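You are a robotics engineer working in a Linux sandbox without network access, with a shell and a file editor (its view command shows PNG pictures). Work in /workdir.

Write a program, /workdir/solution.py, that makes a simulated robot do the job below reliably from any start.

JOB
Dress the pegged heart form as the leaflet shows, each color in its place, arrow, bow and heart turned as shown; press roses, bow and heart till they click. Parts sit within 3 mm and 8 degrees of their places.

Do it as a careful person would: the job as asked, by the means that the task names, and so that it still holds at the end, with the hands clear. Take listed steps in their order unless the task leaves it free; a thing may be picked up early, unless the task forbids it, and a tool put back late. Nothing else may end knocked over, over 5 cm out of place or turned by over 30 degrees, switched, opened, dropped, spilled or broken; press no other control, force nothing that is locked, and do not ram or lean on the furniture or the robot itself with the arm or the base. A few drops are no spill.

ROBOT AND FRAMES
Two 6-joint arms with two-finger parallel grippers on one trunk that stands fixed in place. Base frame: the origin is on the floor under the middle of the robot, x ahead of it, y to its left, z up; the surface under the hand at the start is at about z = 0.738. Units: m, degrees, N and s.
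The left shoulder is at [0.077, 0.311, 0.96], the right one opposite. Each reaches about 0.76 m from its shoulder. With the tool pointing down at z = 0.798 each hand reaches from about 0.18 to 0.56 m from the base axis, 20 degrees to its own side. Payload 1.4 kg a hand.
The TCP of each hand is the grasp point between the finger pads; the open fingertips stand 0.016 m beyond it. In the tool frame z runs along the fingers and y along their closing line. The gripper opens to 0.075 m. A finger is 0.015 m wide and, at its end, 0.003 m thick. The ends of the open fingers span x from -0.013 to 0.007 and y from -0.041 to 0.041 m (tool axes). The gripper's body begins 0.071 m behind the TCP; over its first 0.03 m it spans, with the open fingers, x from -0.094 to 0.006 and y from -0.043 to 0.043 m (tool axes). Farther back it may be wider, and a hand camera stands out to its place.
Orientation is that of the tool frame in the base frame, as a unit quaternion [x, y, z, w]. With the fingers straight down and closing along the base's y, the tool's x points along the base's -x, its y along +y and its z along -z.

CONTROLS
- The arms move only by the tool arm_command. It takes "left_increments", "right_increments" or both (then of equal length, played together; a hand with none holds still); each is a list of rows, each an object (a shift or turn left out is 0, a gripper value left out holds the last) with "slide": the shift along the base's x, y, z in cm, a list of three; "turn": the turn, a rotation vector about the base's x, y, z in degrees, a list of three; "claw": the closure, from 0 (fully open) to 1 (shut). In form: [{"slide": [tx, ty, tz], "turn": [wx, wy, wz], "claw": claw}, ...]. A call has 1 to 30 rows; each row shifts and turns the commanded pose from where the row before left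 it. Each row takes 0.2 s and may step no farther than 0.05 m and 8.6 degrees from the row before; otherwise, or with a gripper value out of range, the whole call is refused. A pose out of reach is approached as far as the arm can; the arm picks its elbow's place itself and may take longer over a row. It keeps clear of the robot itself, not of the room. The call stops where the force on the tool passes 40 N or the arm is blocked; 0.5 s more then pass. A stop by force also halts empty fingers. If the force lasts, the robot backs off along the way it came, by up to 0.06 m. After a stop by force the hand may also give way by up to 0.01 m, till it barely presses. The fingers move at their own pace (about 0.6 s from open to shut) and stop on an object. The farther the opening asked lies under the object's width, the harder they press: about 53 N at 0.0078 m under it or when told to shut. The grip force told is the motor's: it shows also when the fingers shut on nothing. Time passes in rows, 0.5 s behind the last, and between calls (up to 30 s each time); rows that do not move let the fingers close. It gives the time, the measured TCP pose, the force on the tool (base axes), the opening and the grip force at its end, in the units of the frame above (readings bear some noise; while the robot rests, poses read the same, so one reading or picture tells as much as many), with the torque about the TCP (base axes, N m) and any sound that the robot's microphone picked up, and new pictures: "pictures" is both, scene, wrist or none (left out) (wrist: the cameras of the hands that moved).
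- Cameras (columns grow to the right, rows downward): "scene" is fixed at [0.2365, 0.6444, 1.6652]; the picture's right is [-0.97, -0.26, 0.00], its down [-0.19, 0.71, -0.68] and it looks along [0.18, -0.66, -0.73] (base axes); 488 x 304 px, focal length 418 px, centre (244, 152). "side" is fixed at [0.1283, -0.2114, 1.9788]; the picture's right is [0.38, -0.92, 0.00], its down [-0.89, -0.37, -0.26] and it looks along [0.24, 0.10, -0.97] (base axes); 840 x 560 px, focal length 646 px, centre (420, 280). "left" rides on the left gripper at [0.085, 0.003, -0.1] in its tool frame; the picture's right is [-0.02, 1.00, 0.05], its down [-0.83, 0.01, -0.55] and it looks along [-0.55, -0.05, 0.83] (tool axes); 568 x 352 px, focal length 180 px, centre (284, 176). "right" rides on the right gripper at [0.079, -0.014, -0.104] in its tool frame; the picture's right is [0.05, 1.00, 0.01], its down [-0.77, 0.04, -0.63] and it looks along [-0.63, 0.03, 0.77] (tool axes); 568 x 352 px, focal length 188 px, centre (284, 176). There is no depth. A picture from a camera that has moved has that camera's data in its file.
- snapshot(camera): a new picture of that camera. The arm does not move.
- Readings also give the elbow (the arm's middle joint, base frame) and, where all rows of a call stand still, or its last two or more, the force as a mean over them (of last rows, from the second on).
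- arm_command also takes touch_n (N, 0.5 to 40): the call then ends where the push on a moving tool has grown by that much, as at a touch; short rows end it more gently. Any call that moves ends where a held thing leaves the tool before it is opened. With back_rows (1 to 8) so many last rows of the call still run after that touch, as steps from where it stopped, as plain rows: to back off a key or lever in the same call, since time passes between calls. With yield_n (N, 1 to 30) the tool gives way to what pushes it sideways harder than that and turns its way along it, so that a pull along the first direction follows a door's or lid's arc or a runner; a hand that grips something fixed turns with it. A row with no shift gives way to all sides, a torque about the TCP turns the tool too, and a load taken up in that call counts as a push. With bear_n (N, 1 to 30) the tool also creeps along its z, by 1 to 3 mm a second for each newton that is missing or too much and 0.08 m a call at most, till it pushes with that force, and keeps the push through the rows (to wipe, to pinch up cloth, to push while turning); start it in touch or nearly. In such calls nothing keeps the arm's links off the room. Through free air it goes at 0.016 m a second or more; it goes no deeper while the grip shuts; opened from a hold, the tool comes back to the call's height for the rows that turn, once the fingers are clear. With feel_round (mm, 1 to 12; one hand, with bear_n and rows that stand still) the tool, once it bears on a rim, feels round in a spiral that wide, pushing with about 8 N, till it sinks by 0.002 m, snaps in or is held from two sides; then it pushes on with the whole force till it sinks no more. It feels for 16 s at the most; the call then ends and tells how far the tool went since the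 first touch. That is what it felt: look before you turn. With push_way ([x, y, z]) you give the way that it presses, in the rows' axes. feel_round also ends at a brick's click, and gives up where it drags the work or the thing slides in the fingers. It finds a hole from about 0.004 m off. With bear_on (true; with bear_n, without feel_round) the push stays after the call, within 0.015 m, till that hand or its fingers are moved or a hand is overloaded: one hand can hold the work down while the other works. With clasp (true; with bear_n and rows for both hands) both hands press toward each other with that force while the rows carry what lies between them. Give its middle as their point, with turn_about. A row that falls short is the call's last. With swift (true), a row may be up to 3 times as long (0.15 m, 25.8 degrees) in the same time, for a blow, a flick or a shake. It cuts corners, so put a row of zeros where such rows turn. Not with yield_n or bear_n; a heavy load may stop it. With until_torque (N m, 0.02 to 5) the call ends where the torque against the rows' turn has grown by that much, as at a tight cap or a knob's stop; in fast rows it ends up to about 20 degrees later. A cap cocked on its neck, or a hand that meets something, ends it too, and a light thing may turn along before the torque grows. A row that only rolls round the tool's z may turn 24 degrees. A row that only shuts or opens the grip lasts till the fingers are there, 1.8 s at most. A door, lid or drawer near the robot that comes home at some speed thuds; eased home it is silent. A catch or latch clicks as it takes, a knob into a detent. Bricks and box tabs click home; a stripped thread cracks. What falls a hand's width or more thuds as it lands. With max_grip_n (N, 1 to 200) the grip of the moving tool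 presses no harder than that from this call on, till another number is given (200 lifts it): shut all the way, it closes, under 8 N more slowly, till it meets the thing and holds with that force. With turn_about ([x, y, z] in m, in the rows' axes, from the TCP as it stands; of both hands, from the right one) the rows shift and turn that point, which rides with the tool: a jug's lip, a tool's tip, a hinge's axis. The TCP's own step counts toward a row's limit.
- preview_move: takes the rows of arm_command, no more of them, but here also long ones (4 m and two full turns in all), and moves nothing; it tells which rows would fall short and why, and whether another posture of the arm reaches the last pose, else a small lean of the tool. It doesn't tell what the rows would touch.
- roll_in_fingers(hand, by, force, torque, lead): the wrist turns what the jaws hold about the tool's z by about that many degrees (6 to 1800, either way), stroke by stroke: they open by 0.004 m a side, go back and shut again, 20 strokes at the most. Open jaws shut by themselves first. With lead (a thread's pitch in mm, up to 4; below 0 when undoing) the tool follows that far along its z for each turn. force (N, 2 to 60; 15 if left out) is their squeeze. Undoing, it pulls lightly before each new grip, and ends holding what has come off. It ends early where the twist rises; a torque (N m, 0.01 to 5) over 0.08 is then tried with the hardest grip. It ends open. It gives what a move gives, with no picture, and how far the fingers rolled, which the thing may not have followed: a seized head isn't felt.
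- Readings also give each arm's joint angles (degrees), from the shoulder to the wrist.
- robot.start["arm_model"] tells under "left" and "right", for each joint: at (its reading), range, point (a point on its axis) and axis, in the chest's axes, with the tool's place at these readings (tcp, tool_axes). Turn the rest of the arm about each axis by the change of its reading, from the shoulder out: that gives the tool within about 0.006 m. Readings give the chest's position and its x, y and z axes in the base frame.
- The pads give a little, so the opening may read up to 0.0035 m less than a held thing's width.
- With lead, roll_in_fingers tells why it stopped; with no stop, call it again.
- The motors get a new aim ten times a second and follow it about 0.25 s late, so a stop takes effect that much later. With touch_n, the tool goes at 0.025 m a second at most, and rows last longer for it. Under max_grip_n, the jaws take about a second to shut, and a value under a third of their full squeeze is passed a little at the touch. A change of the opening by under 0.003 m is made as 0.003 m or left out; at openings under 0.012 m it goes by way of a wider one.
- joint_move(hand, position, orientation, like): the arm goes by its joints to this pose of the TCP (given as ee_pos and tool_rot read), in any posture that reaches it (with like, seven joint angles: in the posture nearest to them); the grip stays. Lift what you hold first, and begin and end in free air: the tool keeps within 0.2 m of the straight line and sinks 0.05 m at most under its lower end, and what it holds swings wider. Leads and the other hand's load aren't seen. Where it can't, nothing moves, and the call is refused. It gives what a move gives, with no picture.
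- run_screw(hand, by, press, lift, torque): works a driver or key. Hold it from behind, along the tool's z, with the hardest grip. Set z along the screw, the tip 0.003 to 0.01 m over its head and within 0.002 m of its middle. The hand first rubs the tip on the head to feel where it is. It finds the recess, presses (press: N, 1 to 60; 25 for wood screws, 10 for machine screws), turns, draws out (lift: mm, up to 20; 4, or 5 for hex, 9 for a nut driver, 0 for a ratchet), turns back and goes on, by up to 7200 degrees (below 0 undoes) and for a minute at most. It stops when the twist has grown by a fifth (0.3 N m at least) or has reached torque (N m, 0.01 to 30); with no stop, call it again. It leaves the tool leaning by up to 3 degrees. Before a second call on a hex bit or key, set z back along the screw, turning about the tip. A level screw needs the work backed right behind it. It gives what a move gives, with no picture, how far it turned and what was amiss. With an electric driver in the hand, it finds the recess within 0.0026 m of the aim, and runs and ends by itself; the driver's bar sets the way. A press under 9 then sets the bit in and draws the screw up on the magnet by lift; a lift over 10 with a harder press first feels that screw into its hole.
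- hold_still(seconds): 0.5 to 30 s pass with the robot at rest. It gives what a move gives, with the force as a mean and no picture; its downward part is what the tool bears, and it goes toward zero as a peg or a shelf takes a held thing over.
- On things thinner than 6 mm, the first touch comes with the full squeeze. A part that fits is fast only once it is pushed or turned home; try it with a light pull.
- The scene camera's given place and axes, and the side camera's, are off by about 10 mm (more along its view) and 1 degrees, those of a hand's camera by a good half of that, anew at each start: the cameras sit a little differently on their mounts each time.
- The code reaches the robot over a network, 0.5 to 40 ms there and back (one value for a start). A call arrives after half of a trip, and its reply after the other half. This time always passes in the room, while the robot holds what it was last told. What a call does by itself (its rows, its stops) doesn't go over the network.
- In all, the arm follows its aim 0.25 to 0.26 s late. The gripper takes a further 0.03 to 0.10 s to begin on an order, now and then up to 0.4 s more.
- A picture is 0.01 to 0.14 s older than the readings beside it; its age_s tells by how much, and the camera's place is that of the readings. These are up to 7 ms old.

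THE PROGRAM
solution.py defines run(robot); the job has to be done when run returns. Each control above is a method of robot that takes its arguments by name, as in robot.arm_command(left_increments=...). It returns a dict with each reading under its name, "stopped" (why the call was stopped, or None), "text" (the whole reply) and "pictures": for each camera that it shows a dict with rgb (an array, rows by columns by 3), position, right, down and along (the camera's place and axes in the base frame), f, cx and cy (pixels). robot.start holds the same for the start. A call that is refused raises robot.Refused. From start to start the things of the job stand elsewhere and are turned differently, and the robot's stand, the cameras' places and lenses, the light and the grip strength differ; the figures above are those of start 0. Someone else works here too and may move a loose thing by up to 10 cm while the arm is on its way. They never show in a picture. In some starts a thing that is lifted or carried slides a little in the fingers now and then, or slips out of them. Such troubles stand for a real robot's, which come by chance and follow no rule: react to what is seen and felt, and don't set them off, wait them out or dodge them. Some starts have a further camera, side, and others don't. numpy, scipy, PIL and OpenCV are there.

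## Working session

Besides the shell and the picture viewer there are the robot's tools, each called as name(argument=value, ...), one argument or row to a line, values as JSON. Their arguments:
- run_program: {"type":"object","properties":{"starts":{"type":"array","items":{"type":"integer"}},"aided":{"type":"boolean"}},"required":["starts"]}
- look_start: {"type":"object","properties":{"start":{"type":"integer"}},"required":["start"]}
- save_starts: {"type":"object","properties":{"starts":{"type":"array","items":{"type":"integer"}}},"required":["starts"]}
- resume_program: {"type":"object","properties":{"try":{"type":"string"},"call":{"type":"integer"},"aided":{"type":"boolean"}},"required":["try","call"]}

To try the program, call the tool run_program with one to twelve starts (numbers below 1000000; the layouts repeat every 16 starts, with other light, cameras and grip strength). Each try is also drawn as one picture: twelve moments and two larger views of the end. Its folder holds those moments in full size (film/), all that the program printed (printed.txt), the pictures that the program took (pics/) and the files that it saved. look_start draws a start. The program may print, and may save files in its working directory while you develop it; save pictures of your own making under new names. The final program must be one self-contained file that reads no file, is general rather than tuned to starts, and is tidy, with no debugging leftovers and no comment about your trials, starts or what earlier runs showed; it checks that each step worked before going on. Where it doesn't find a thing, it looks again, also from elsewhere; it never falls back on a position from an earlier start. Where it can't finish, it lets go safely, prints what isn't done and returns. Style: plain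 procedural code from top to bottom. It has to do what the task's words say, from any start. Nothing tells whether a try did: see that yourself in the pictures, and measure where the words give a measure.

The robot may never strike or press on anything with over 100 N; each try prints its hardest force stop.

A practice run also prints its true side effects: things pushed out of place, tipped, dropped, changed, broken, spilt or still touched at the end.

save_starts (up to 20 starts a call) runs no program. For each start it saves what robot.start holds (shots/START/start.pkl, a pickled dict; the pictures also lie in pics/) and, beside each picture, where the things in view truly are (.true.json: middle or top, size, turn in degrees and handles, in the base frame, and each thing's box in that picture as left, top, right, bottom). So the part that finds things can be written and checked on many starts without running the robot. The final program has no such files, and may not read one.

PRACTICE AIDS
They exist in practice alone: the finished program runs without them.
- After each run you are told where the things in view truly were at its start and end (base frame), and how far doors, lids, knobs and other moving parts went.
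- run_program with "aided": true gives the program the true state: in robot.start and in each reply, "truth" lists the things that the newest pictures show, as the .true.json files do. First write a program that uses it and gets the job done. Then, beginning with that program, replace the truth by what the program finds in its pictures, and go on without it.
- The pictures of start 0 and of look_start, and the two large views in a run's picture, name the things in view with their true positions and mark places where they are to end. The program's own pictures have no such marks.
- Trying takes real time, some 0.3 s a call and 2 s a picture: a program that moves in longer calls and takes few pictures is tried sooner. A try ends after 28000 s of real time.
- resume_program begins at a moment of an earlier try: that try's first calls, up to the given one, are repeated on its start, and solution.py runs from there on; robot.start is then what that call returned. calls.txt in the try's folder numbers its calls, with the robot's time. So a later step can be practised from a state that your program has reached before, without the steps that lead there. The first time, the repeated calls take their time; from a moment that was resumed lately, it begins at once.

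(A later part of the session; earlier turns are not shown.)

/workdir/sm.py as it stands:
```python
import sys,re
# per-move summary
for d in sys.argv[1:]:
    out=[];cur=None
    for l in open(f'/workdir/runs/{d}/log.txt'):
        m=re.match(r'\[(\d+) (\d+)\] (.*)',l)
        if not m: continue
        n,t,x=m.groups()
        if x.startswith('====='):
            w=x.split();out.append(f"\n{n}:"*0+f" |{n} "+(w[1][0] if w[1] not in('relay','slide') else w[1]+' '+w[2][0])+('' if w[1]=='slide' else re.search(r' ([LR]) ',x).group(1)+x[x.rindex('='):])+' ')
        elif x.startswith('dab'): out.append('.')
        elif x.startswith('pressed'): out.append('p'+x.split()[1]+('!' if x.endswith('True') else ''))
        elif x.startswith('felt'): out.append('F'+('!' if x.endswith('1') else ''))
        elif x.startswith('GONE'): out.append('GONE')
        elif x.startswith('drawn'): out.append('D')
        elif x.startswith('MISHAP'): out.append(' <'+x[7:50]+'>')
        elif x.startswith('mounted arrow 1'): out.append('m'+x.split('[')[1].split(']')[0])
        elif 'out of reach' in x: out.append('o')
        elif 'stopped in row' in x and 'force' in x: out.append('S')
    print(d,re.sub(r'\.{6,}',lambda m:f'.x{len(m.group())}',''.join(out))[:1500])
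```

run_program(
  starts=[4000,4001,4002,4003,4004,4005,4006,4007,4009,4011,4013,4015],
)

```text
start 4000: the program ran to its end; ended at 799 s after 407 calls; force stops 0; side effects: none; picture: runs/036_start4000/film.png
truly, at the start (base frame, m): pegged heart form middle [0.439, -0.225, 0.761], turned -104.0 degrees; cupid arrow middle [0.414, -0.603, 0.757], turned -45.0 degrees; pop-on rose middle [0.673, 0.02, 0.757], turned -16.0 degrees; pop-on rose middle [0.517, 0.12, 0.765], turned 49.0 degrees; pop-on rose middle [0.466, 0.075, 0.765], turned -39.0 degrees; pop-on rose middle [0.307, -0.019, 0.765], turned 101.0 degrees; pop-on rose middle [0.58, 0.139, 0.765], turned 92.0 degrees; pop-on rose middle [0.509, 0.004, 0.765], turned 112.0 degrees; pop-on rose middle [0.447, 0.154, 0.765], turned -172.0 degrees; pop-on rose middle [0.367, 0.056, 0.765], turned -142.0 degrees; pop-on rose middle [0.469, 0.23, 0.757], turned -117.0 degrees; pop-on rose middle [0.568, -0.017, 0.765], turned -125.0 degrees; pop-on rose middle [0.376, 0.142, 0.765], turned -144.0 degrees; ribbon bow middle [0.468, -0.448, 0.755], turned -119.0 degrees; pop-on heart middle [0.368, -0.436, 0.754], turned 29.0 degrees; wreath project board middle [0.436, -0.214, 0.743], turned -99.0 degrees
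truly, at the end (base frame, m): pegged heart form middle [0.438, -0.225, 0.761], turned -104.0 degrees; cupid arrow middle [0.438, -0.249, 0.776], turned -80.0 degrees; pop-on rose middle [0.326, -0.196, 0.784], turned -46.0 degrees; pop-on rose middle [0.467, -0.114, 0.784], turned 38.0 degrees; pop-on rose middle [0.41, -0.336, 0.784], turned -113.0 degrees; pop-on rose middle [0.509, -0.346, 0.784], turned 72.0 degrees; pop-on rose middle [0.354, -0.243, 0.784], turned 49.0 degrees; pop-on rose middle [0.559, -0.153, 0.784], turned 111.0 degrees; pop-on rose middle [0.373, -0.168, 0.784], turned 166.0 degrees; pop-on rose middle [0.538, -0.301, 0.784], turned -144.0 degrees; pop-on rose middle [0.521, -0.116, 0.784], turned -147.0 degrees; pop-on rose middle [0.381, -0.29, 0.784], turned 162.0 degrees; pop-on rose middle [0.562, -0.206, 0.784], turned -111.0 degrees; ribbon bow middle [0.516, -0.246, 0.774], turned -105.0 degrees; pop-on heart middle [0.441, -0.253, 0.784], turned -81.0 degrees; wreath project board middle [0.436, -0.214, 0.743], turned -99.0 degrees
The form is dressed.

start 4001: the program crashed; ended at 1966 s after 1001 calls; force stops 0; side effects: none; picture: runs/036_start4001/film.png
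truly, at the start (base frame, m): pegged heart form middle [0.487, -0.19, 0.764], turned -89.0 degrees; cupid arrow middle [0.484, -0.525, 0.759], turned 24.0 degrees; pop-on rose middle [0.54, 0.106, 0.768], turned 79.0 degrees; pop-on rose middle [0.567, 0.2, 0.768], turned -23.0 degrees; pop-on rose middle [0.474, 0.254, 0.76], turned 114.0 degrees; pop-on rose middle [0.366, 0.217, 0.768], turned -170.0 degrees; pop-on rose middle [0.344, -0.011, 0.768], turned 157.0 degrees; pop-on rose middle [0.624, 0.034, 0.768], turned -152.0 degrees; pop-on rose middle [0.441, 0.05, 0.768], turned 91.0 degrees; pop-on rose middle [0.626, 0.114, 0.768], turned -23.0 degrees; pop-on rose middle [0.663, 0.201, 0.76], turned 107.0 degrees; pop-on rose middle [0.499, 0.171, 0.768], turned 129.0 degrees; pop-on rose middle [0.426, 0.129, 0.768], turned 155.0 degrees; ribbon bow middle [0.558, -0.409, 0.757], turned -108.0 degrees; pop-on heart middle [0.362, -0.411, 0.756], turned -115.0 degrees; wreath project board middle [0.484, -0.179, 0.744], turned -88.0 degrees
truly, at the end (base frame, m): pegged heart form middle [0.486, -0.19, 0.764], turned -89.0 degrees; cupid arrow middle [0.484, -0.525, 0.759], turned 24.0 degrees; pop-on rose middle [0.489, -0.315, 0.789], turned 24.0 degrees; pop-on rose middle [0.484, -0.065, 0.789], turned -50.0 degrees; pop-on rose middle [0.359, -0.192, 0.789], turned 67.0 degrees; pop-on rose middle [0.402, -0.233, 0.789], turned 95.0 degrees; pop-on rose middle [0.596, -0.297, 0.789], turned 124.0 degrees; pop-on rose middle [0.4, -0.149, 0.789], turned 131.0 degrees; pop-on rose middle [0.592, -0.079, 0.789], turned 59.0 degrees; pop-on rose middle [0.445, -0.275, 0.789], turned -124.0 degrees; pop-on rose middle [0.716, 0.103, 0.76], turned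 -51.0 degrees; pop-on rose middle [0.611, -0.134, 0.789], turned 45.0 degrees; pop-on rose middle [0.613, -0.241, 0.789], turned 157.0 degrees; ribbon bow middle [0.558, -0.409, 0.757], turned -108.0 degrees; pop-on heart middle [0.362, -0.411, 0.756], turned -115.0 degrees
Trying again: no way to take the pink rose
Trying again: no way to take the pink rose
Trying again: no way to take the pink rose
Trying again: no way to take the pink rose
Trying again: no way to take the pink rose
Trying again: no way to take the pink rose
Trying again: no way to take the pink rose
Trying again: no way to take the pink rose
Trying again: no way to take the pink rose
Trying again: no way to take the pink rose
Traceback (most recent call last):
  File "solution.py", line 2143, in run
    attempt(world, dress_form)
    ~~~~~~~^^^^^^^^^^^^^^^^^^^
  File "solution.py", line 2130, in attempt
    action(world, *arguments)
    ~~~~~~^^^^^^^^^^^^^^^^^^^
  File "solution.py", line 2107, in dress_form
    take_stock(world)
    ~~~~~~~~~~^^^^^^^
  File "solution.py", line 1456, in take_stock
    views = survey(world)
  File "solution.py", line 1009, in survey
    views += take_pictures(world, arm, poses)
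             ~~~~~~~~~~~~~^^^^^^^^^^^^^^^^^^^
  File "solution.py", line 970, in take_pictures
    travel(world, arm, poses.pop(nearest), OPENING, rest=3, picture=True)
    ~~~~~~^^^^^^^^^^^^^^^^^^^^^^^^^^^^^^^^^^^^^^^^^^^^^^^^^^^^^^^^^^^^^^^
  File "solution.py", line 580, in travel
    follow(arm, path[1:] or path, rest, width=width, **options)
    ~~~~~~^^^^^^^^^^^^^^^^^^^^^^^^^^^^^^^^^^^^^^^^^^^^^^^^^^^^^
  File "solution.py", line 391, in follow
    command(arm, aims + aims[-1:] * rest + [last], **options)
    ~~~~~~~^^^^^^^^^^^^^^^^^^^^^^^^^^^^^^^^^^^^^^^^^^^^^^^^^^
  File "solution.py", line 369, in command
    reply = play(arm, rows[:30], pictures="wrist" if picture and len(rows) <= 30 else "none")
  File "solution.py", line 340, in play
    reply = arm["robot"].arm_command(**{arm["name"] + "_increments": rows}, **options)
  File "solution.py", line 2162, in f
    if _time.time()-_T0>_LIMIT[0] or s.n>1000: raise TimeoutError('watchdog')
                                               ^^^^^^^^^^^^^^^^^^^^^^^^^^^^^^
TimeoutError: watchdog

start 4002: the program ran to its end; ended at 1034 s after 515 calls; force stops 0; side effects: none; picture: runs/036_start4002/film.png
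truly, at the start (base frame, m): pegged heart form middle [0.451, -0.314, 0.763], turned -99.0 degrees; cupid arrow middle [0.409, -0.663, 0.758], turned -176.0 degrees; pop-on rose middle [0.422, -0.034, 0.767], turned -70.0 degrees; pop-on rose middle [0.553, 0.107, 0.758], turned 170.0 degrees; pop-on rose middle [0.377, 0.088, 0.767], turned -112.0 degrees; pop-on rose middle [0.374, 0.012, 0.767], turned -35.0 degrees; pop-on rose middle [0.637, 0.082, 0.758], turned -11.0 degrees; pop-on rose middle [0.644, 0.034, 0.767], turned -63.0 degrees; pop-on rose middle [0.502, 0.036, 0.767], turned -155.0 degrees; pop-on rose middle [0.34, -0.094, 0.767], turned 65.0 degrees; pop-on rose middle [0.568, -0.038, 0.767], turned 137.0 degrees; pop-on rose middle [0.433, 0.038, 0.767], turned 146.0 degrees; pop-on rose middle [0.506, -0.083, 0.767], turned 133.0 degrees; ribbon bow middle [0.484, -0.543, 0.756], turned -117.0 degrees; pop-on heart middle [0.36, -0.495, 0.755], turned -82.0 degrees; wreath project board middle [0.445, -0.308, 0.743], turned -97.0 degrees
truly, at the end (base frame, m): pegged heart form middle [0.45, -0.314, 0.763], turned -98.0 degrees; cupid arrow middle [0.453, -0.34, 0.778], turned -74.0 degrees; pop-on rose middle [0.468, -0.197, 0.787], turned -100.0 degrees; pop-on rose middle [0.331, -0.297, 0.787], turned 141.0 degrees; pop-on rose middle [0.433, -0.432, 0.787], turned 175.0 degrees; pop-on rose middle [0.537, -0.432, 0.787], turned -64.0 degrees; pop-on rose middle [0.364, -0.342, 0.787], turned -84.0 degrees; pop-on rose middle [0.376, -0.263, 0.787], turned -81.0 degrees; pop-on rose middle [0.567, -0.227, 0.787], turned 156.0 degrees; pop-on rose middle [0.576, -0.282, 0.787], turned -42.0 degrees; pop-on rose middle [0.523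, -0.193, 0.787], turned 93.0 degrees; pop-on rose middle [0.561, -0.382, 0.787], turned 145.0 degrees; pop-on rose middle [0.398, -0.388, 0.787], turned 72.0 degrees; ribbon bow middle [0.532, -0.328, 0.776], turned -99.0 degrees; pop-on heart middle [0.456, -0.344, 0.787], turned -75.0 degrees; wreath project board middle [0.445, -0.308, 0.743], turned -97.0 degrees
The form is dressed.

start 4003: the program ran to its end; ended at 1119 s after 526 calls; force stops 0; side effects: none; picture: runs/036_start4003/film.png
truly, at the start (base frame, m): pegged heart form middle [0.357, -0.09, 0.764], turned -89.0 degrees; cupid arrow middle [0.283, -0.518, 0.758], turned -34.0 degrees; pop-on rose middle [0.542, 0.274, 0.759], turned -34.0 degrees; pop-on rose middle [0.296, 0.098, 0.768], turned -109.0 degrees; pop-on rose middle [0.296, 0.262, 0.768], turned 160.0 degrees; pop-on rose middle [0.447, 0.167, 0.768], turned -53.0 degrees; pop-on rose middle [0.591, 0.116, 0.759], turned 25.0 degrees; pop-on rose middle [0.465, 0.242, 0.768], turned -117.0 degrees; pop-on rose middle [0.252, 0.171, 0.768], turned -140.0 degrees; pop-on rose middle [0.529, 0.168, 0.768], turned -141.0 degrees; pop-on rose middle [0.387, 0.153, 0.768], turned -63.0 degrees; pop-on rose middle [0.403, 0.36, 0.759], turned 5.0 degrees; pop-on rose middle [0.36, 0.102, 0.768], turned -15.0 degrees; ribbon bow middle [0.365, -0.347, 0.757], turned -123.0 degrees; pop-on heart middle [0.217, -0.338, 0.757], turned 79.0 degrees; wreath project board middle [0.35, -0.109, 0.745], turned -103.0 degrees
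truly, at the end (base frame, m): pegged heart form middle [0.356, -0.09, 0.764], turned -88.0 degrees; cupid arrow middle [0.364, -0.117, 0.78], turned -64.0 degrees; pop-on rose middle [0.36, -0.211, 0.788], turned -96.0 degrees; pop-on rose middle [0.353, 0.03, 0.788], turned -108.0 degrees; pop-on rose middle [0.234, -0.094, 0.788], turned 158.0 degrees; pop-on rose middle [0.276, -0.133, 0.788], turned -96.0 degrees; pop-on rose middle [0.273, -0.052, 0.788], turned -80.0 degrees; pop-on rose middle [0.457, 0.017, 0.788], turned -147.0 degrees; pop-on rose middle [0.463, -0.192, 0.788], turned 165.0 degrees; pop-on rose middle [0.476, -0.036, 0.788], turned 174.0 degrees; pop-on rose middle [0.317, -0.173, 0.788], turned -80.0 degrees; pop-on rose middle [0.408, 0.043, 0.788], turned 21.0 degrees; pop-on rose middle [0.479, -0.138, 0.788], turned -16.0 degrees; ribbon bow middle [0.442, -0.087, 0.778], turned -88.0 degrees; pop-on heart middle [0.368, -0.12, 0.789], turned -65.0 degrees
The form is dressed.

start 4004: the program ran to its end; ended at 1044 s after 487 calls; force stops 0; side effects: none; picture: runs/036_start4004/film.png
truly, at the start (base frame, m): pegged heart form middle [0.383, -0.168, 0.759], turned -99.0 degrees; cupid arrow middle [0.306, -0.48, 0.754], turned 177.0 degrees; pop-on rose middle [0.298, 0.181, 0.763], turned -164.0 degrees; pop-on rose middle [0.311, 0.098, 0.763], turned -157.0 degrees; pop-on rose middle [0.606, 0.081, 0.754], turned 179.0 degrees; pop-on rose middle [0.295, 0.032, 0.763], turned -16.0 degrees; pop-on rose middle [0.536, 0.125, 0.763], turned -146.0 degrees; pop-on rose middle [0.358, 0.008, 0.763], turned -175.0 degrees; pop-on rose middle [0.384, 0.089, 0.763], turned -85.0 degrees; pop-on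 rose middle [0.516, 0.059, 0.763], turned 162.0 degrees; pop-on rose middle [0.476, 0.11, 0.763], turned 87.0 degrees; pop-on rose middle [0.583, 0.196, 0.754], turned -26.0 degrees; pop-on rose middle [0.431, 0.026, 0.763], turned 90.0 degrees; ribbon bow middle [0.478, -0.625, 0.744], turned -32.0 degrees; pop-on heart middle [0.257, -0.421, 0.752], turned -30.0 degrees; wreath project board middle [0.365, -0.172, 0.74], turned -100.0 degrees
truly, at the end (base frame, m): pegged heart form middle [0.382, -0.166, 0.759], turned -99.0 degrees; cupid arrow middle [0.384, -0.19, 0.773], turned -75.0 degrees; pop-on rose middle [0.4, -0.056, 0.781], turned 151.0 degrees; pop-on rose middle [0.365, -0.276, 0.781], turned 112.0 degrees; pop-on rose middle [0.27, -0.148, 0.781], turned 136.0 degrees; pop-on rose middle [0.492, -0.085, 0.781], turned -104.0 degrees; pop-on rose middle [0.313, -0.117, 0.781], turned 96.0 degrees; pop-on rose middle [0.302, -0.191, 0.781], turned 169.0 degrees; pop-on rose middle [0.462, -0.277, 0.781], turned -114.0 degrees; pop-on rose middle [0.501, -0.136, 0.781], turned -154.0 degrees; pop-on rose middle [0.333, -0.234, 0.781], turned 47.0 degrees; pop-on rose middle [0.452, -0.053, 0.781], turned -44.0 degrees; pop-on rose middle [0.486, -0.23, 0.781], turned 104.0 degrees; ribbon bow middle [0.46, -0.179, 0.771], turned -99.0 degrees; pop-on heart middle [0.387, -0.193, 0.782], turned -76.0 degrees; wreath project board middle [0.365, -0.172, 0.74], turned -100.0 degrees
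The form is dressed.

start 4005: the program ran to its end; ended at 837 s after 429 calls; force stops 0; side effects: none; picture: runs/036_start4005/film.png
truly, at the start (base frame, m): pegged heart form middle [0.467, -0.124, 0.762], turned -91.0 degrees; cupid arrow middle [0.568, -0.507, 0.758], turned -151.0 degrees; pop-on rose middle [0.373, 0.176, 0.766], turned -155.0 degrees; pop-on rose middle [0.626, 0.074, 0.766], turned 64.0 degrees; pop-on rose middle [0.581, 0.243, 0.766], turned -132.0 degrees; pop-on rose middle [0.437, 0.073, 0.766], turned 70.0 degrees; pop-on rose middle [0.611, 0.195, 0.766], turned 30.0 degrees; pop-on rose middle [0.503, 0.146, 0.766], turned -11.0 degrees; pop-on rose middle [0.387, 0.288, 0.757], turned -132.0 degrees; pop-on rose middle [0.361, 0.092, 0.766], turned -58.0 degrees; pop-on rose middle [0.656, 0.289, 0.757], turned 81.0 degrees; pop-on rose middle [0.462, 0.205, 0.766], turned 44.0 degrees; pop-on rose middle [0.326, 0.208, 0.766], turned 156.0 degrees; ribbon bow middle [0.568, -0.347, 0.756], turned -107.0 degrees; pop-on heart middle [0.472, -0.325, 0.755], turned 176.0 degrees; wreath project board middle [0.488, -0.122, 0.743], turned -87.0 degrees
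truly, at the end (base frame, m): pegged heart form middle [0.465, -0.126, 0.762], turned -91.0 degrees; cupid arrow middle [0.471, -0.151, 0.777], turned -66.0 degrees; pop-on rose middle [0.464, -0.242, 0.786], turned 151.0 degrees; pop-on rose middle [0.347, -0.125, 0.786], turned 17.0 degrees; pop-on rose middle [0.467, -0.01, 0.786], turned -100.0 degrees; pop-on rose middle [0.564, -0.227, 0.786], turned 73.0 degrees; pop-on rose middle [0.566, -0.026, 0.786], turned 15.0 degrees; pop-on rose middle [0.386, -0.164, 0.786], turned -30.0 degrees; pop-on rose middle [0.387, -0.086, 0.786], turned 111.0 degrees; pop-on rose middle [0.581, -0.176, 0.786], turned -54.0 degrees; pop-on rose middle [0.519, 0.001, 0.786], turned 60.0 degrees; pop-on rose middle [0.425, -0.204, 0.786], turned 12.0 degrees; pop-on rose middle [0.582, -0.077, 0.786], turned 173.0 degrees; ribbon bow middle [0.546, -0.128, 0.775], turned -91.0 degrees; pop-on heart middle [0.474, -0.154, 0.786], turned -66.0 degrees
The form is dressed.

start 4006: the program ran to its end; ended at 892 s after 428 calls; force stops 0; side effects: none; picture: runs/036_start4006/film.png
truly, at the start (base frame, m): pegged heart form middle [0.503, -0.092, 0.757], turned -75.0 degrees; cupid arrow middle [0.619, -0.456, 0.752], turned 53.0 degrees; pop-on rose middle [0.467, 0.15, 0.761], turned -2.0 degrees; pop-on rose middle [0.522, 0.286, 0.761], turned -122.0 degrees; pop-on rose middle [0.504, 0.335, 0.753], turned 4.0 degrees; pop-on rose middle [0.62, 0.196, 0.753], turned 35.0 degrees; pop-on rose middle [0.377, 0.213, 0.761], turned 85.0 degrees; pop-on rose middle [0.545, 0.193, 0.761], turned -83.0 degrees; pop-on rose middle [0.279, 0.147, 0.761], turned 130.0 degrees; pop-on rose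 middle [0.448, 0.236, 0.761], turned -73.0 degrees; pop-on rose middle [0.549, 0.131, 0.761], turned -121.0 degrees; pop-on rose middle [0.427, 0.099, 0.761], turned 108.0 degrees; pop-on rose middle [0.252, 0.262, 0.753], turned -66.0 degrees; ribbon bow middle [0.608, -0.3, 0.75], turned -97.0 degrees; pop-on heart middle [0.406, -0.295, 0.749], turned -1.0 degrees; wreath project board middle [0.49, -0.103, 0.737], turned -77.0 degrees
truly, at the end (base frame, m): pegged heart form middle [0.462, -0.088, 0.757], turned -93.0 degrees; cupid arrow middle [0.467, -0.115, 0.773], turned -69.0 degrees; pop-on rose middle [0.455, -0.215, 0.782], turned -48.0 degrees; pop-on rose middle [0.47, 0.038, 0.782], turned -91.0 degrees; pop-on rose middle [0.333, -0.081, 0.782], turned -55.0 degrees; pop-on rose middle [0.578, 0.016, 0.782], turned 19.0 degrees; pop-on rose middle [0.374, -0.126, 0.782], turned 40.0 degrees; pop-on rose middle [0.378, -0.041, 0.782], turned -7.0 degrees; pop-on rose middle [0.565, -0.204, 0.782], turned 73.0 degrees; pop-on rose middle [0.414, -0.171, 0.782], turned -101.0 degrees; pop-on rose middle [0.593, -0.041, 0.782], turned -153.0 degrees; pop-on rose middle [0.587, -0.149, 0.782], turned 124.0 degrees; pop-on rose middle [0.528, 0.048, 0.782], turned -158.0 degrees; ribbon bow middle [0.552, -0.097, 0.771], turned -94.0 degrees; pop-on heart middle [0.471, -0.119, 0.783], turned -70.0 degrees
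The form is dressed.

start 4007: the program ran to its end; ended at 964 s after 488 calls; force stops 0; side effects: none; picture: runs/036_start4007/film.png
truly, at the start (base frame, m): pegged heart form middle [0.48, -0.227, 0.761], turned -83.0 degrees; cupid arrow middle [0.471, -0.582, 0.757], turned -5.0 degrees; pop-on rose middle [0.343, 0.171, 0.765], turned -114.0 degrees; pop-on rose middle [0.654, 0.119, 0.757], turned -166.0 degrees; pop-on rose middle [0.426, 0.192, 0.757], turned -21.0 degrees; pop-on rose middle [0.502, 0.07, 0.765], turned 113.0 degrees; pop-on rose middle [0.316, 0.077, 0.765], turned 44.0 degrees; pop-on rose middle [0.594, 0.045, 0.765], turned 114.0 degrees; pop-on rose middle [0.445, 0.056, 0.765], turned 51.0 degrees; pop-on rose middle [0.567, 0.154, 0.765], turned 91.0 degrees; pop-on rose middle [0.519, 0.209, 0.757], turned -87.0 degrees; pop-on rose middle [0.482, 0.126, 0.765], turned 77.0 degrees; pop-on rose middle [0.505, 0.005, 0.765], turned -48.0 degrees; ribbon bow middle [0.542, -0.439, 0.757], turned -109.0 degrees; pop-on heart middle [0.363, -0.632, 0.745], turned 13.0 degrees; wreath project board middle [0.473, -0.216, 0.742], turned -89.0 degrees
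truly, at the end (base frame, m): pegged heart form middle [0.478, -0.227, 0.761], turned -83.0 degrees; cupid arrow middle [0.487, -0.251, 0.777], turned -59.0 degrees; pop-on rose middle [0.494, -0.347, 0.786], turned 173.0 degrees; pop-on rose middle [0.356, -0.242, 0.786], turned 131.0 degrees; pop-on rose middle [0.463, -0.106, 0.786], turned -34.0 degrees; pop-on rose middle [0.401, -0.278, 0.786], turned 10.0 degrees; pop-on rose middle [0.595, -0.318, 0.786], turned 2.0 degrees; pop-on rose middle [0.391, -0.197, 0.786], turned 117.0 degrees; pop-on rose middle [0.569, -0.109, 0.786], turned 17.0 degrees; pop-on rose middle [0.447, -0.313, 0.786], turned -60.0 degrees; pop-on rose middle [0.516, -0.087, 0.786], turned -90.0 degrees; pop-on rose middle [0.593, -0.16, 0.786], turned -10.0 degrees; pop-on rose middle [0.606, -0.263, 0.786], turned -32.0 degrees; ribbon bow middle [0.561, -0.215, 0.777], turned -83.0 degrees; pop-on heart middle [0.491, -0.254, 0.786], turned -60.0 degrees; wreath project board middle [0.473, -0.216, 0.742], turned -89.0 degrees
Trying again: stopped in row 5 (right hand): the held thing left the tool; the commanded pose is now the measured one
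The form is dressed.

start 4009: the program ran to its end; ended at 929 s after 465 calls; force stops 1, the hardest at 40 N; side effects: none; picture: runs/036_start4009/film.png
truly, at the start (base frame, m): pegged heart form middle [0.347, -0.33, 0.754], turned -99.0 degrees; cupid arrow middle [0.304, -0.731, 0.746], turned -29.0 degrees; pop-on rose middle [0.431, -0.038, 0.758], turned -77.0 degrees; pop-on rose middle [0.237, -0.109, 0.758], turned -124.0 degrees; pop-on rose middle [0.345, -0.123, 0.758], turned 39.0 degrees; pop-on rose middle [0.528, -0.129, 0.758], turned -122.0 degrees; pop-on rose middle [0.358, 0.118, 0.75], turned -83.0 degrees; pop-on rose middle [0.427, 0.05, 0.758], turned -6.0 degrees; pop-on rose middle [0.251, 0.032, 0.758], turned -141.0 degrees; pop-on rose middle [0.438, -0.155, 0.758], turned -157.0 degrees; pop-on rose middle [0.317, -0.046, 0.758], turned 70.0 degrees; pop-on rose middle [0.535, 0.01, 0.758], turned 45.0 degrees; pop-on rose middle [0.331, 0.051, 0.758], turned 96.0 degrees; ribbon bow middle [0.388, -0.537, 0.748], turned -118.0 degrees; pop-on heart middle [0.306, -0.573, 0.747], turned -85.0 degrees; wreath project board middle [0.348, -0.312, 0.735], turned -98.0 degrees
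truly, at the end (base frame, m): pegged heart form middle [0.37, -0.329, 0.754], turned -101.0 degrees; cupid arrow middle [0.372, -0.355, 0.769], turned -77.0 degrees; pop-on rose middle [0.349, -0.444, 0.778], turned -139.0 degrees; pop-on rose middle [0.253, -0.306, 0.778], turned -123.0 degrees; pop-on rose middle [0.393, -0.213, 0.778], turned 27.0 degrees; pop-on rose middle [0.451, -0.448, 0.778], turned -118.0 degrees; pop-on rose middle [0.3, -0.275, 0.778], turned -94.0 degrees; pop-on rose middle [0.49, -0.248, 0.778], turned -81.0 degrees; pop-on rose middle [0.285, -0.352, 0.778], turned 79.0 degrees; pop-on rose middle [0.316, -0.399, 0.778], turned 69.0 degrees; pop-on rose middle [0.496, -0.302, 0.778], turned -52.0 degrees; pop-on rose middle [0.448, -0.212, 0.778], turned 0.0 degrees; pop-on rose middle [0.477, -0.4, 0.778], turned 80.0 degrees; ribbon bow middle [0.451, -0.346, 0.767], turned -101.0 degrees; pop-on heart middle [0.375, -0.358, 0.778], turned -77.0 degrees; wreath project board middle [0.348, -0.313, 0.735], turned -98.0 degrees
The form is dressed.

start 4011: the program ran to its end; ended at 1362 s after 616 calls; force stops 0; side effects: none; picture: runs/036_start4011/film.png
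truly, at the start (base frame, m): pegged heart form middle [0.472, -0.129, 0.766], turned -80.0 degrees; cupid arrow middle [0.588, -0.518, 0.762], turned 165.0 degrees; pop-on rose middle [0.547, 0.093, 0.77], turned -21.0 degrees; pop-on rose middle [0.479, 0.168, 0.77], turned 84.0 degrees; pop-on rose middle [0.372, 0.082, 0.77], turned -87.0 degrees; pop-on rose middle [0.231, 0.131, 0.77], turned -127.0 degrees; pop-on rose middle [0.52, 0.263, 0.77], turned -143.0 degrees; pop-on rose middle [0.413, 0.158, 0.77], turned 78.0 degrees; pop-on rose middle [0.249, 0.276, 0.761], turned 119.0 degrees; pop-on rose middle [0.35, 0.003, 0.77], turned 1.0 degrees; pop-on rose middle [0.582, 0.2, 0.761], turned -102.0 degrees; pop-on rose middle [0.333, 0.245, 0.761], turned -80.0 degrees; pop-on rose middle [0.423, 0.246, 0.77], turned 46.0 degrees; ribbon bow middle [0.592, -0.347, 0.76], turned -96.0 degrees; pop-on heart middle [0.466, -0.412, 0.758], turned 4.0 degrees; wreath project board middle [0.471, -0.146, 0.747], turned -76.0 degrees
truly, at the end (base frame, m): pegged heart form middle [0.444, -0.142, 0.766], turned -80.0 degrees; cupid arrow middle [0.455, -0.166, 0.781], turned -55.0 degrees; pop-on rose middle [0.326, -0.164, 0.79], turned -53.0 degrees; pop-on rose middle [0.424, -0.025, 0.79], turned 104.0 degrees; pop-on rose middle [0.467, -0.259, 0.79], turned -145.0 degrees; pop-on rose middle [0.372, -0.196, 0.79], turned 108.0 degrees; pop-on rose middle [0.527, -0.022, 0.79], turned -175.0 degrees; pop-on rose middle [0.565, -0.226, 0.79], turned 64.0 degrees; pop-on rose middle [0.358, -0.117, 0.79], turned -117.0 degrees; pop-on rose middle [0.572, -0.171, 0.79], turned 17.0 degrees; pop-on rose middle [0.554, -0.071, 0.79], turned -148.0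 degrees; pop-on rose middle [0.419, -0.229, 0.79], turned -165.0 degrees; pop-on rose middle [0.475, -0.004, 0.79], turned 59.0 degrees; ribbon bow middle [0.527, -0.129, 0.78], turned -80.0 degrees; pop-on heart middle [0.459, -0.168, 0.79], turned -56.0 degrees
The form is dressed.

start 4013: the program ran to its end; ended at 1404 s after 635 calls; force stops 0; side effects: none; picture: runs/036_start4013/film.png
truly, at the start (base frame, m): pegged heart form middle [0.301, -0.311, 0.759], turned -119.0 degrees; cupid arrow middle [0.231, -0.739, 0.746], turned -11.0 degrees; pop-on rose middle [0.402, 0.019, 0.763], turned -25.0 degrees; pop-on rose middle [0.455, -0.153, 0.763], turned -161.0 degrees; pop-on rose middle [0.359, 0.121, 0.755], turned 106.0 degrees; pop-on rose middle [0.279, 0.038, 0.763], turned 102.0 degrees; pop-on rose middle [0.523, 0.091, 0.755], turned -87.0 degrees; pop-on rose middle [0.354, -0.13, 0.763], turned 33.0 degrees; pop-on rose middle [0.381, -0.075, 0.763], turned -85.0 degrees; pop-on rose middle [0.289, -0.095, 0.763], turned -118.0 degrees; pop-on rose middle [0.463, -0.07, 0.763], turned 53.0 degrees; pop-on rose middle [0.296, -0.025, 0.763], turned 3.0 degrees; pop-on rose middle [0.229, -0.045, 0.763], turned 2.0 degrees; ribbon bow middle [0.327, -0.554, 0.753], turned -121.0 degrees; pop-on heart middle [0.139, -0.563, 0.752], turned 116.0 degrees; wreath project board middle [0.303, -0.326, 0.74], turned -101.0 degrees
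truly, at the end (base frame, m): pegged heart form middle [0.329, -0.307, 0.759], turned -122.0 degrees; cupid arrow middle [0.321, -0.331, 0.774], turned -98.0 degrees; pop-on rose middle [0.269, -0.404, 0.782], turned -148.0 degrees; pop-on rose middle [0.39, -0.211, 0.782], turned -176.0 degrees; pop-on rose middle [0.231, -0.245, 0.782], turned 153.0 degrees; pop-on rose middle [0.465, -0.276, 0.782], turned -32.0 degrees; pop-on rose middle [0.284, -0.233, 0.782], turned 0.0 degrees; pop-on rose middle [0.243, -0.299, 0.782], turned -71.0 degrees; pop-on rose middle [0.36, -0.444, 0.782], turned -132.0 degrees; pop-on rose middle [0.255, -0.352, 0.782], turned 122.0 degrees; pop-on rose middle [0.401, -0.41, 0.782], turned 52.0 degrees; pop-on rose middle [0.452, -0.327, 0.782], turned 16.0 degrees; pop-on rose middle [0.44, -0.229, 0.782], turned -122.0 degrees; ribbon bow middle [0.395, -0.355, 0.772], turned -122.0 degrees; pop-on heart middle [0.322, -0.336, 0.782], turned -98.0 degrees; wreath project board middle [0.303, -0.326, 0.74], turned -101.0 degrees
The form is dressed.

start 4015: the program ran to its end; ended at 864 s after 425 calls; force stops 0; side effects: none; picture: runs/036_start4015/film.png
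truly, at the start (base frame, m): pegged heart form middle [0.471, -0.181, 0.772], turned -75.0 degrees; cupid arrow middle [0.527, -0.602, 0.767], turned 135.0 degrees; pop-on rose middle [0.403, 0.214, 0.768], turned -103.0 degrees; pop-on rose middle [0.282, 0.162, 0.776], turned 29.0 degrees; pop-on rose middle [0.394, 0.147, 0.776], turned -153.0 degrees; pop-on rose middle [0.547, 0.101, 0.776], turned -150.0 degrees; pop-on rose middle [0.5, 0.232, 0.768], turned -102.0 degrees; pop-on rose middle [0.537, 0.027, 0.776], turned -167.0 degrees; pop-on rose middle [0.349, -0.018, 0.776], turned 116.0 degrees; pop-on rose middle [0.405, 0.045, 0.776], turned 129.0 degrees; pop-on rose middle [0.465, 0.025, 0.776], turned 162.0 degrees; pop-on rose middle [0.438, 0.104, 0.776], turned 10.0 degrees; pop-on rose middle [0.343, 0.038, 0.776], turned 38.0 degrees; ribbon bow middle [0.558, -0.412, 0.766], turned -103.0 degrees; pop-on heart middle [0.436, -0.46, 0.765], turned -171.0 degrees; wreath project board middle [0.464, -0.2, 0.753], turned -83.0 degrees
truly, at the end (base frame, m): pegged heart form middle [0.47, -0.181, 0.772], turned -75.0 degrees; cupid arrow middle [0.483, -0.204, 0.788], turned -50.0 degrees; pop-on rose middle [0.354, -0.213, 0.796], turned -148.0 degrees; pop-on rose middle [0.502, -0.296, 0.796], turned -46.0 degrees; pop-on rose middle [0.44, -0.066, 0.796], turned -148.0 degrees; pop-on rose middle [0.542, -0.054, 0.796], turned 176.0 degrees; pop-on rose middle [0.382, -0.164, 0.796], turned -173.0 degrees; pop-on rose middle [0.403, -0.241, 0.796], turned 167.0 degrees; pop-on rose middle [0.597, -0.254, 0.796], turned 72.0 degrees; pop-on rose middle [0.452, -0.269, 0.796], turned 98.0 degrees; pop-on rose middle [0.489, -0.04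, 0.796], turned 118.0 degrees; pop-on rose middle [0.573, -0.101, 0.796], turned -65.0 degrees; pop-on rose middle [0.6, -0.199, 0.796], turned 71.0 degrees; ribbon bow middle [0.552, -0.159, 0.786], turned -75.0 degrees; pop-on heart middle [0.488, -0.206, 0.797], turned -49.0 degrees; wreath project board middle [0.465, -0.2, 0.753], turned -83.0 degrees
The form is dressed.
```

```bash
cd /workdir && python3 sm.py runs/036_start4001 | cut -c1-220 | head -50; cat lg.sh; cat q62.py; ls runs/036_start4001 | grep '^w' | tr '\n' ' '
```

```text
# lg.sh dir lo hi [pattern] [width]
grep -v "reply: \['stops so far: [0-9]*, the hardest at [0-9]* N'\]" /workdir/runs/$1/log.txt | awk -F'[][ ]' -v a=$2 -v b=$3 '$2>=a && $2<=b' | grep -E "${4:-.}" | sed -e "s/the \(left\|right\) tool went since the first touch://" -e "s/'stops so far: [0-9]*, the hardest at [0-9]* N', //" -e 's/stopped in row [0-9]* (\(left\|right\) hand): //' -e 's/; the commanded pose.*//' -e 's/  */ /g' | cut -c1-${5:-150}
from rp import *
np.set_printoptions(precision=4,suppress=True)
d,lo,hi=sys.argv[1],int(sys.argv[2]),int(sys.argv[3])
for i,w,k,r,v in replay(d,lo,hi,only=()):
    h=k.get('hand') or ('left' if 'left_increments' in k else 'right')
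    a=w['arms'][h];B=obstacles(w,a);balls=arm_balls(a,a['joints'],a['width'])
    g=gaps_to(B,balls);o=np.argsort(g)[:4]
    s=''
    for b in o:
        gs=np.array([gaps_to([B[b]],balls[[j]])[0] for j in range(len(balls))]);j=gs.argmin()
        c=inv(np.vstack([B[b][:12].reshape(3,4),[0,0,0,1]]))[:3,3]
        s+=f"\n    blk{b} at {np.round(c,3)} gap {g[b]/MM:.0f} ball{j} tool {np.round(carry(inv(a['pose']),balls[j,:3])/MM)} r{balls[j,3]/MM:.0f} w {np.round(balls[j,:3],3)}"
    print(i,h,np.round(a['pose'][:3,3],4).tolist(),r[h+'_ft_force'],s)
w112.pkl w139.pkl w159.pkl w184.pkl w201.pkl w223.pkl w252.pkl w274.pkl w290.pkl w311.pkl w330.pkl w346.pkl w361.pkl w384.pkl w436.pkl w452.pkl w500.pkl w516.pkl w564.pkl w580.pkl w628.pkl w644.pkl w694.pkl w710.pkl w762.pkl w778.pkl w828.pkl w844.pkl w894.pkl w90.pkl w910.pkl w962.pkl w978.pkl Traceback (most recent call last):
  File "/workdir/sm.py", line 5, in <module>
    for l in open(f'/workdir/runs/{d}/log.txt'):
             ~~~~^^^^^^^^^^^^^^^^^^^^^^^^^^^^^^
FileNotFoundError: [Errno 2] No such file or directory: '/workdir/runs/runs/036_start4001/log.txt'
```

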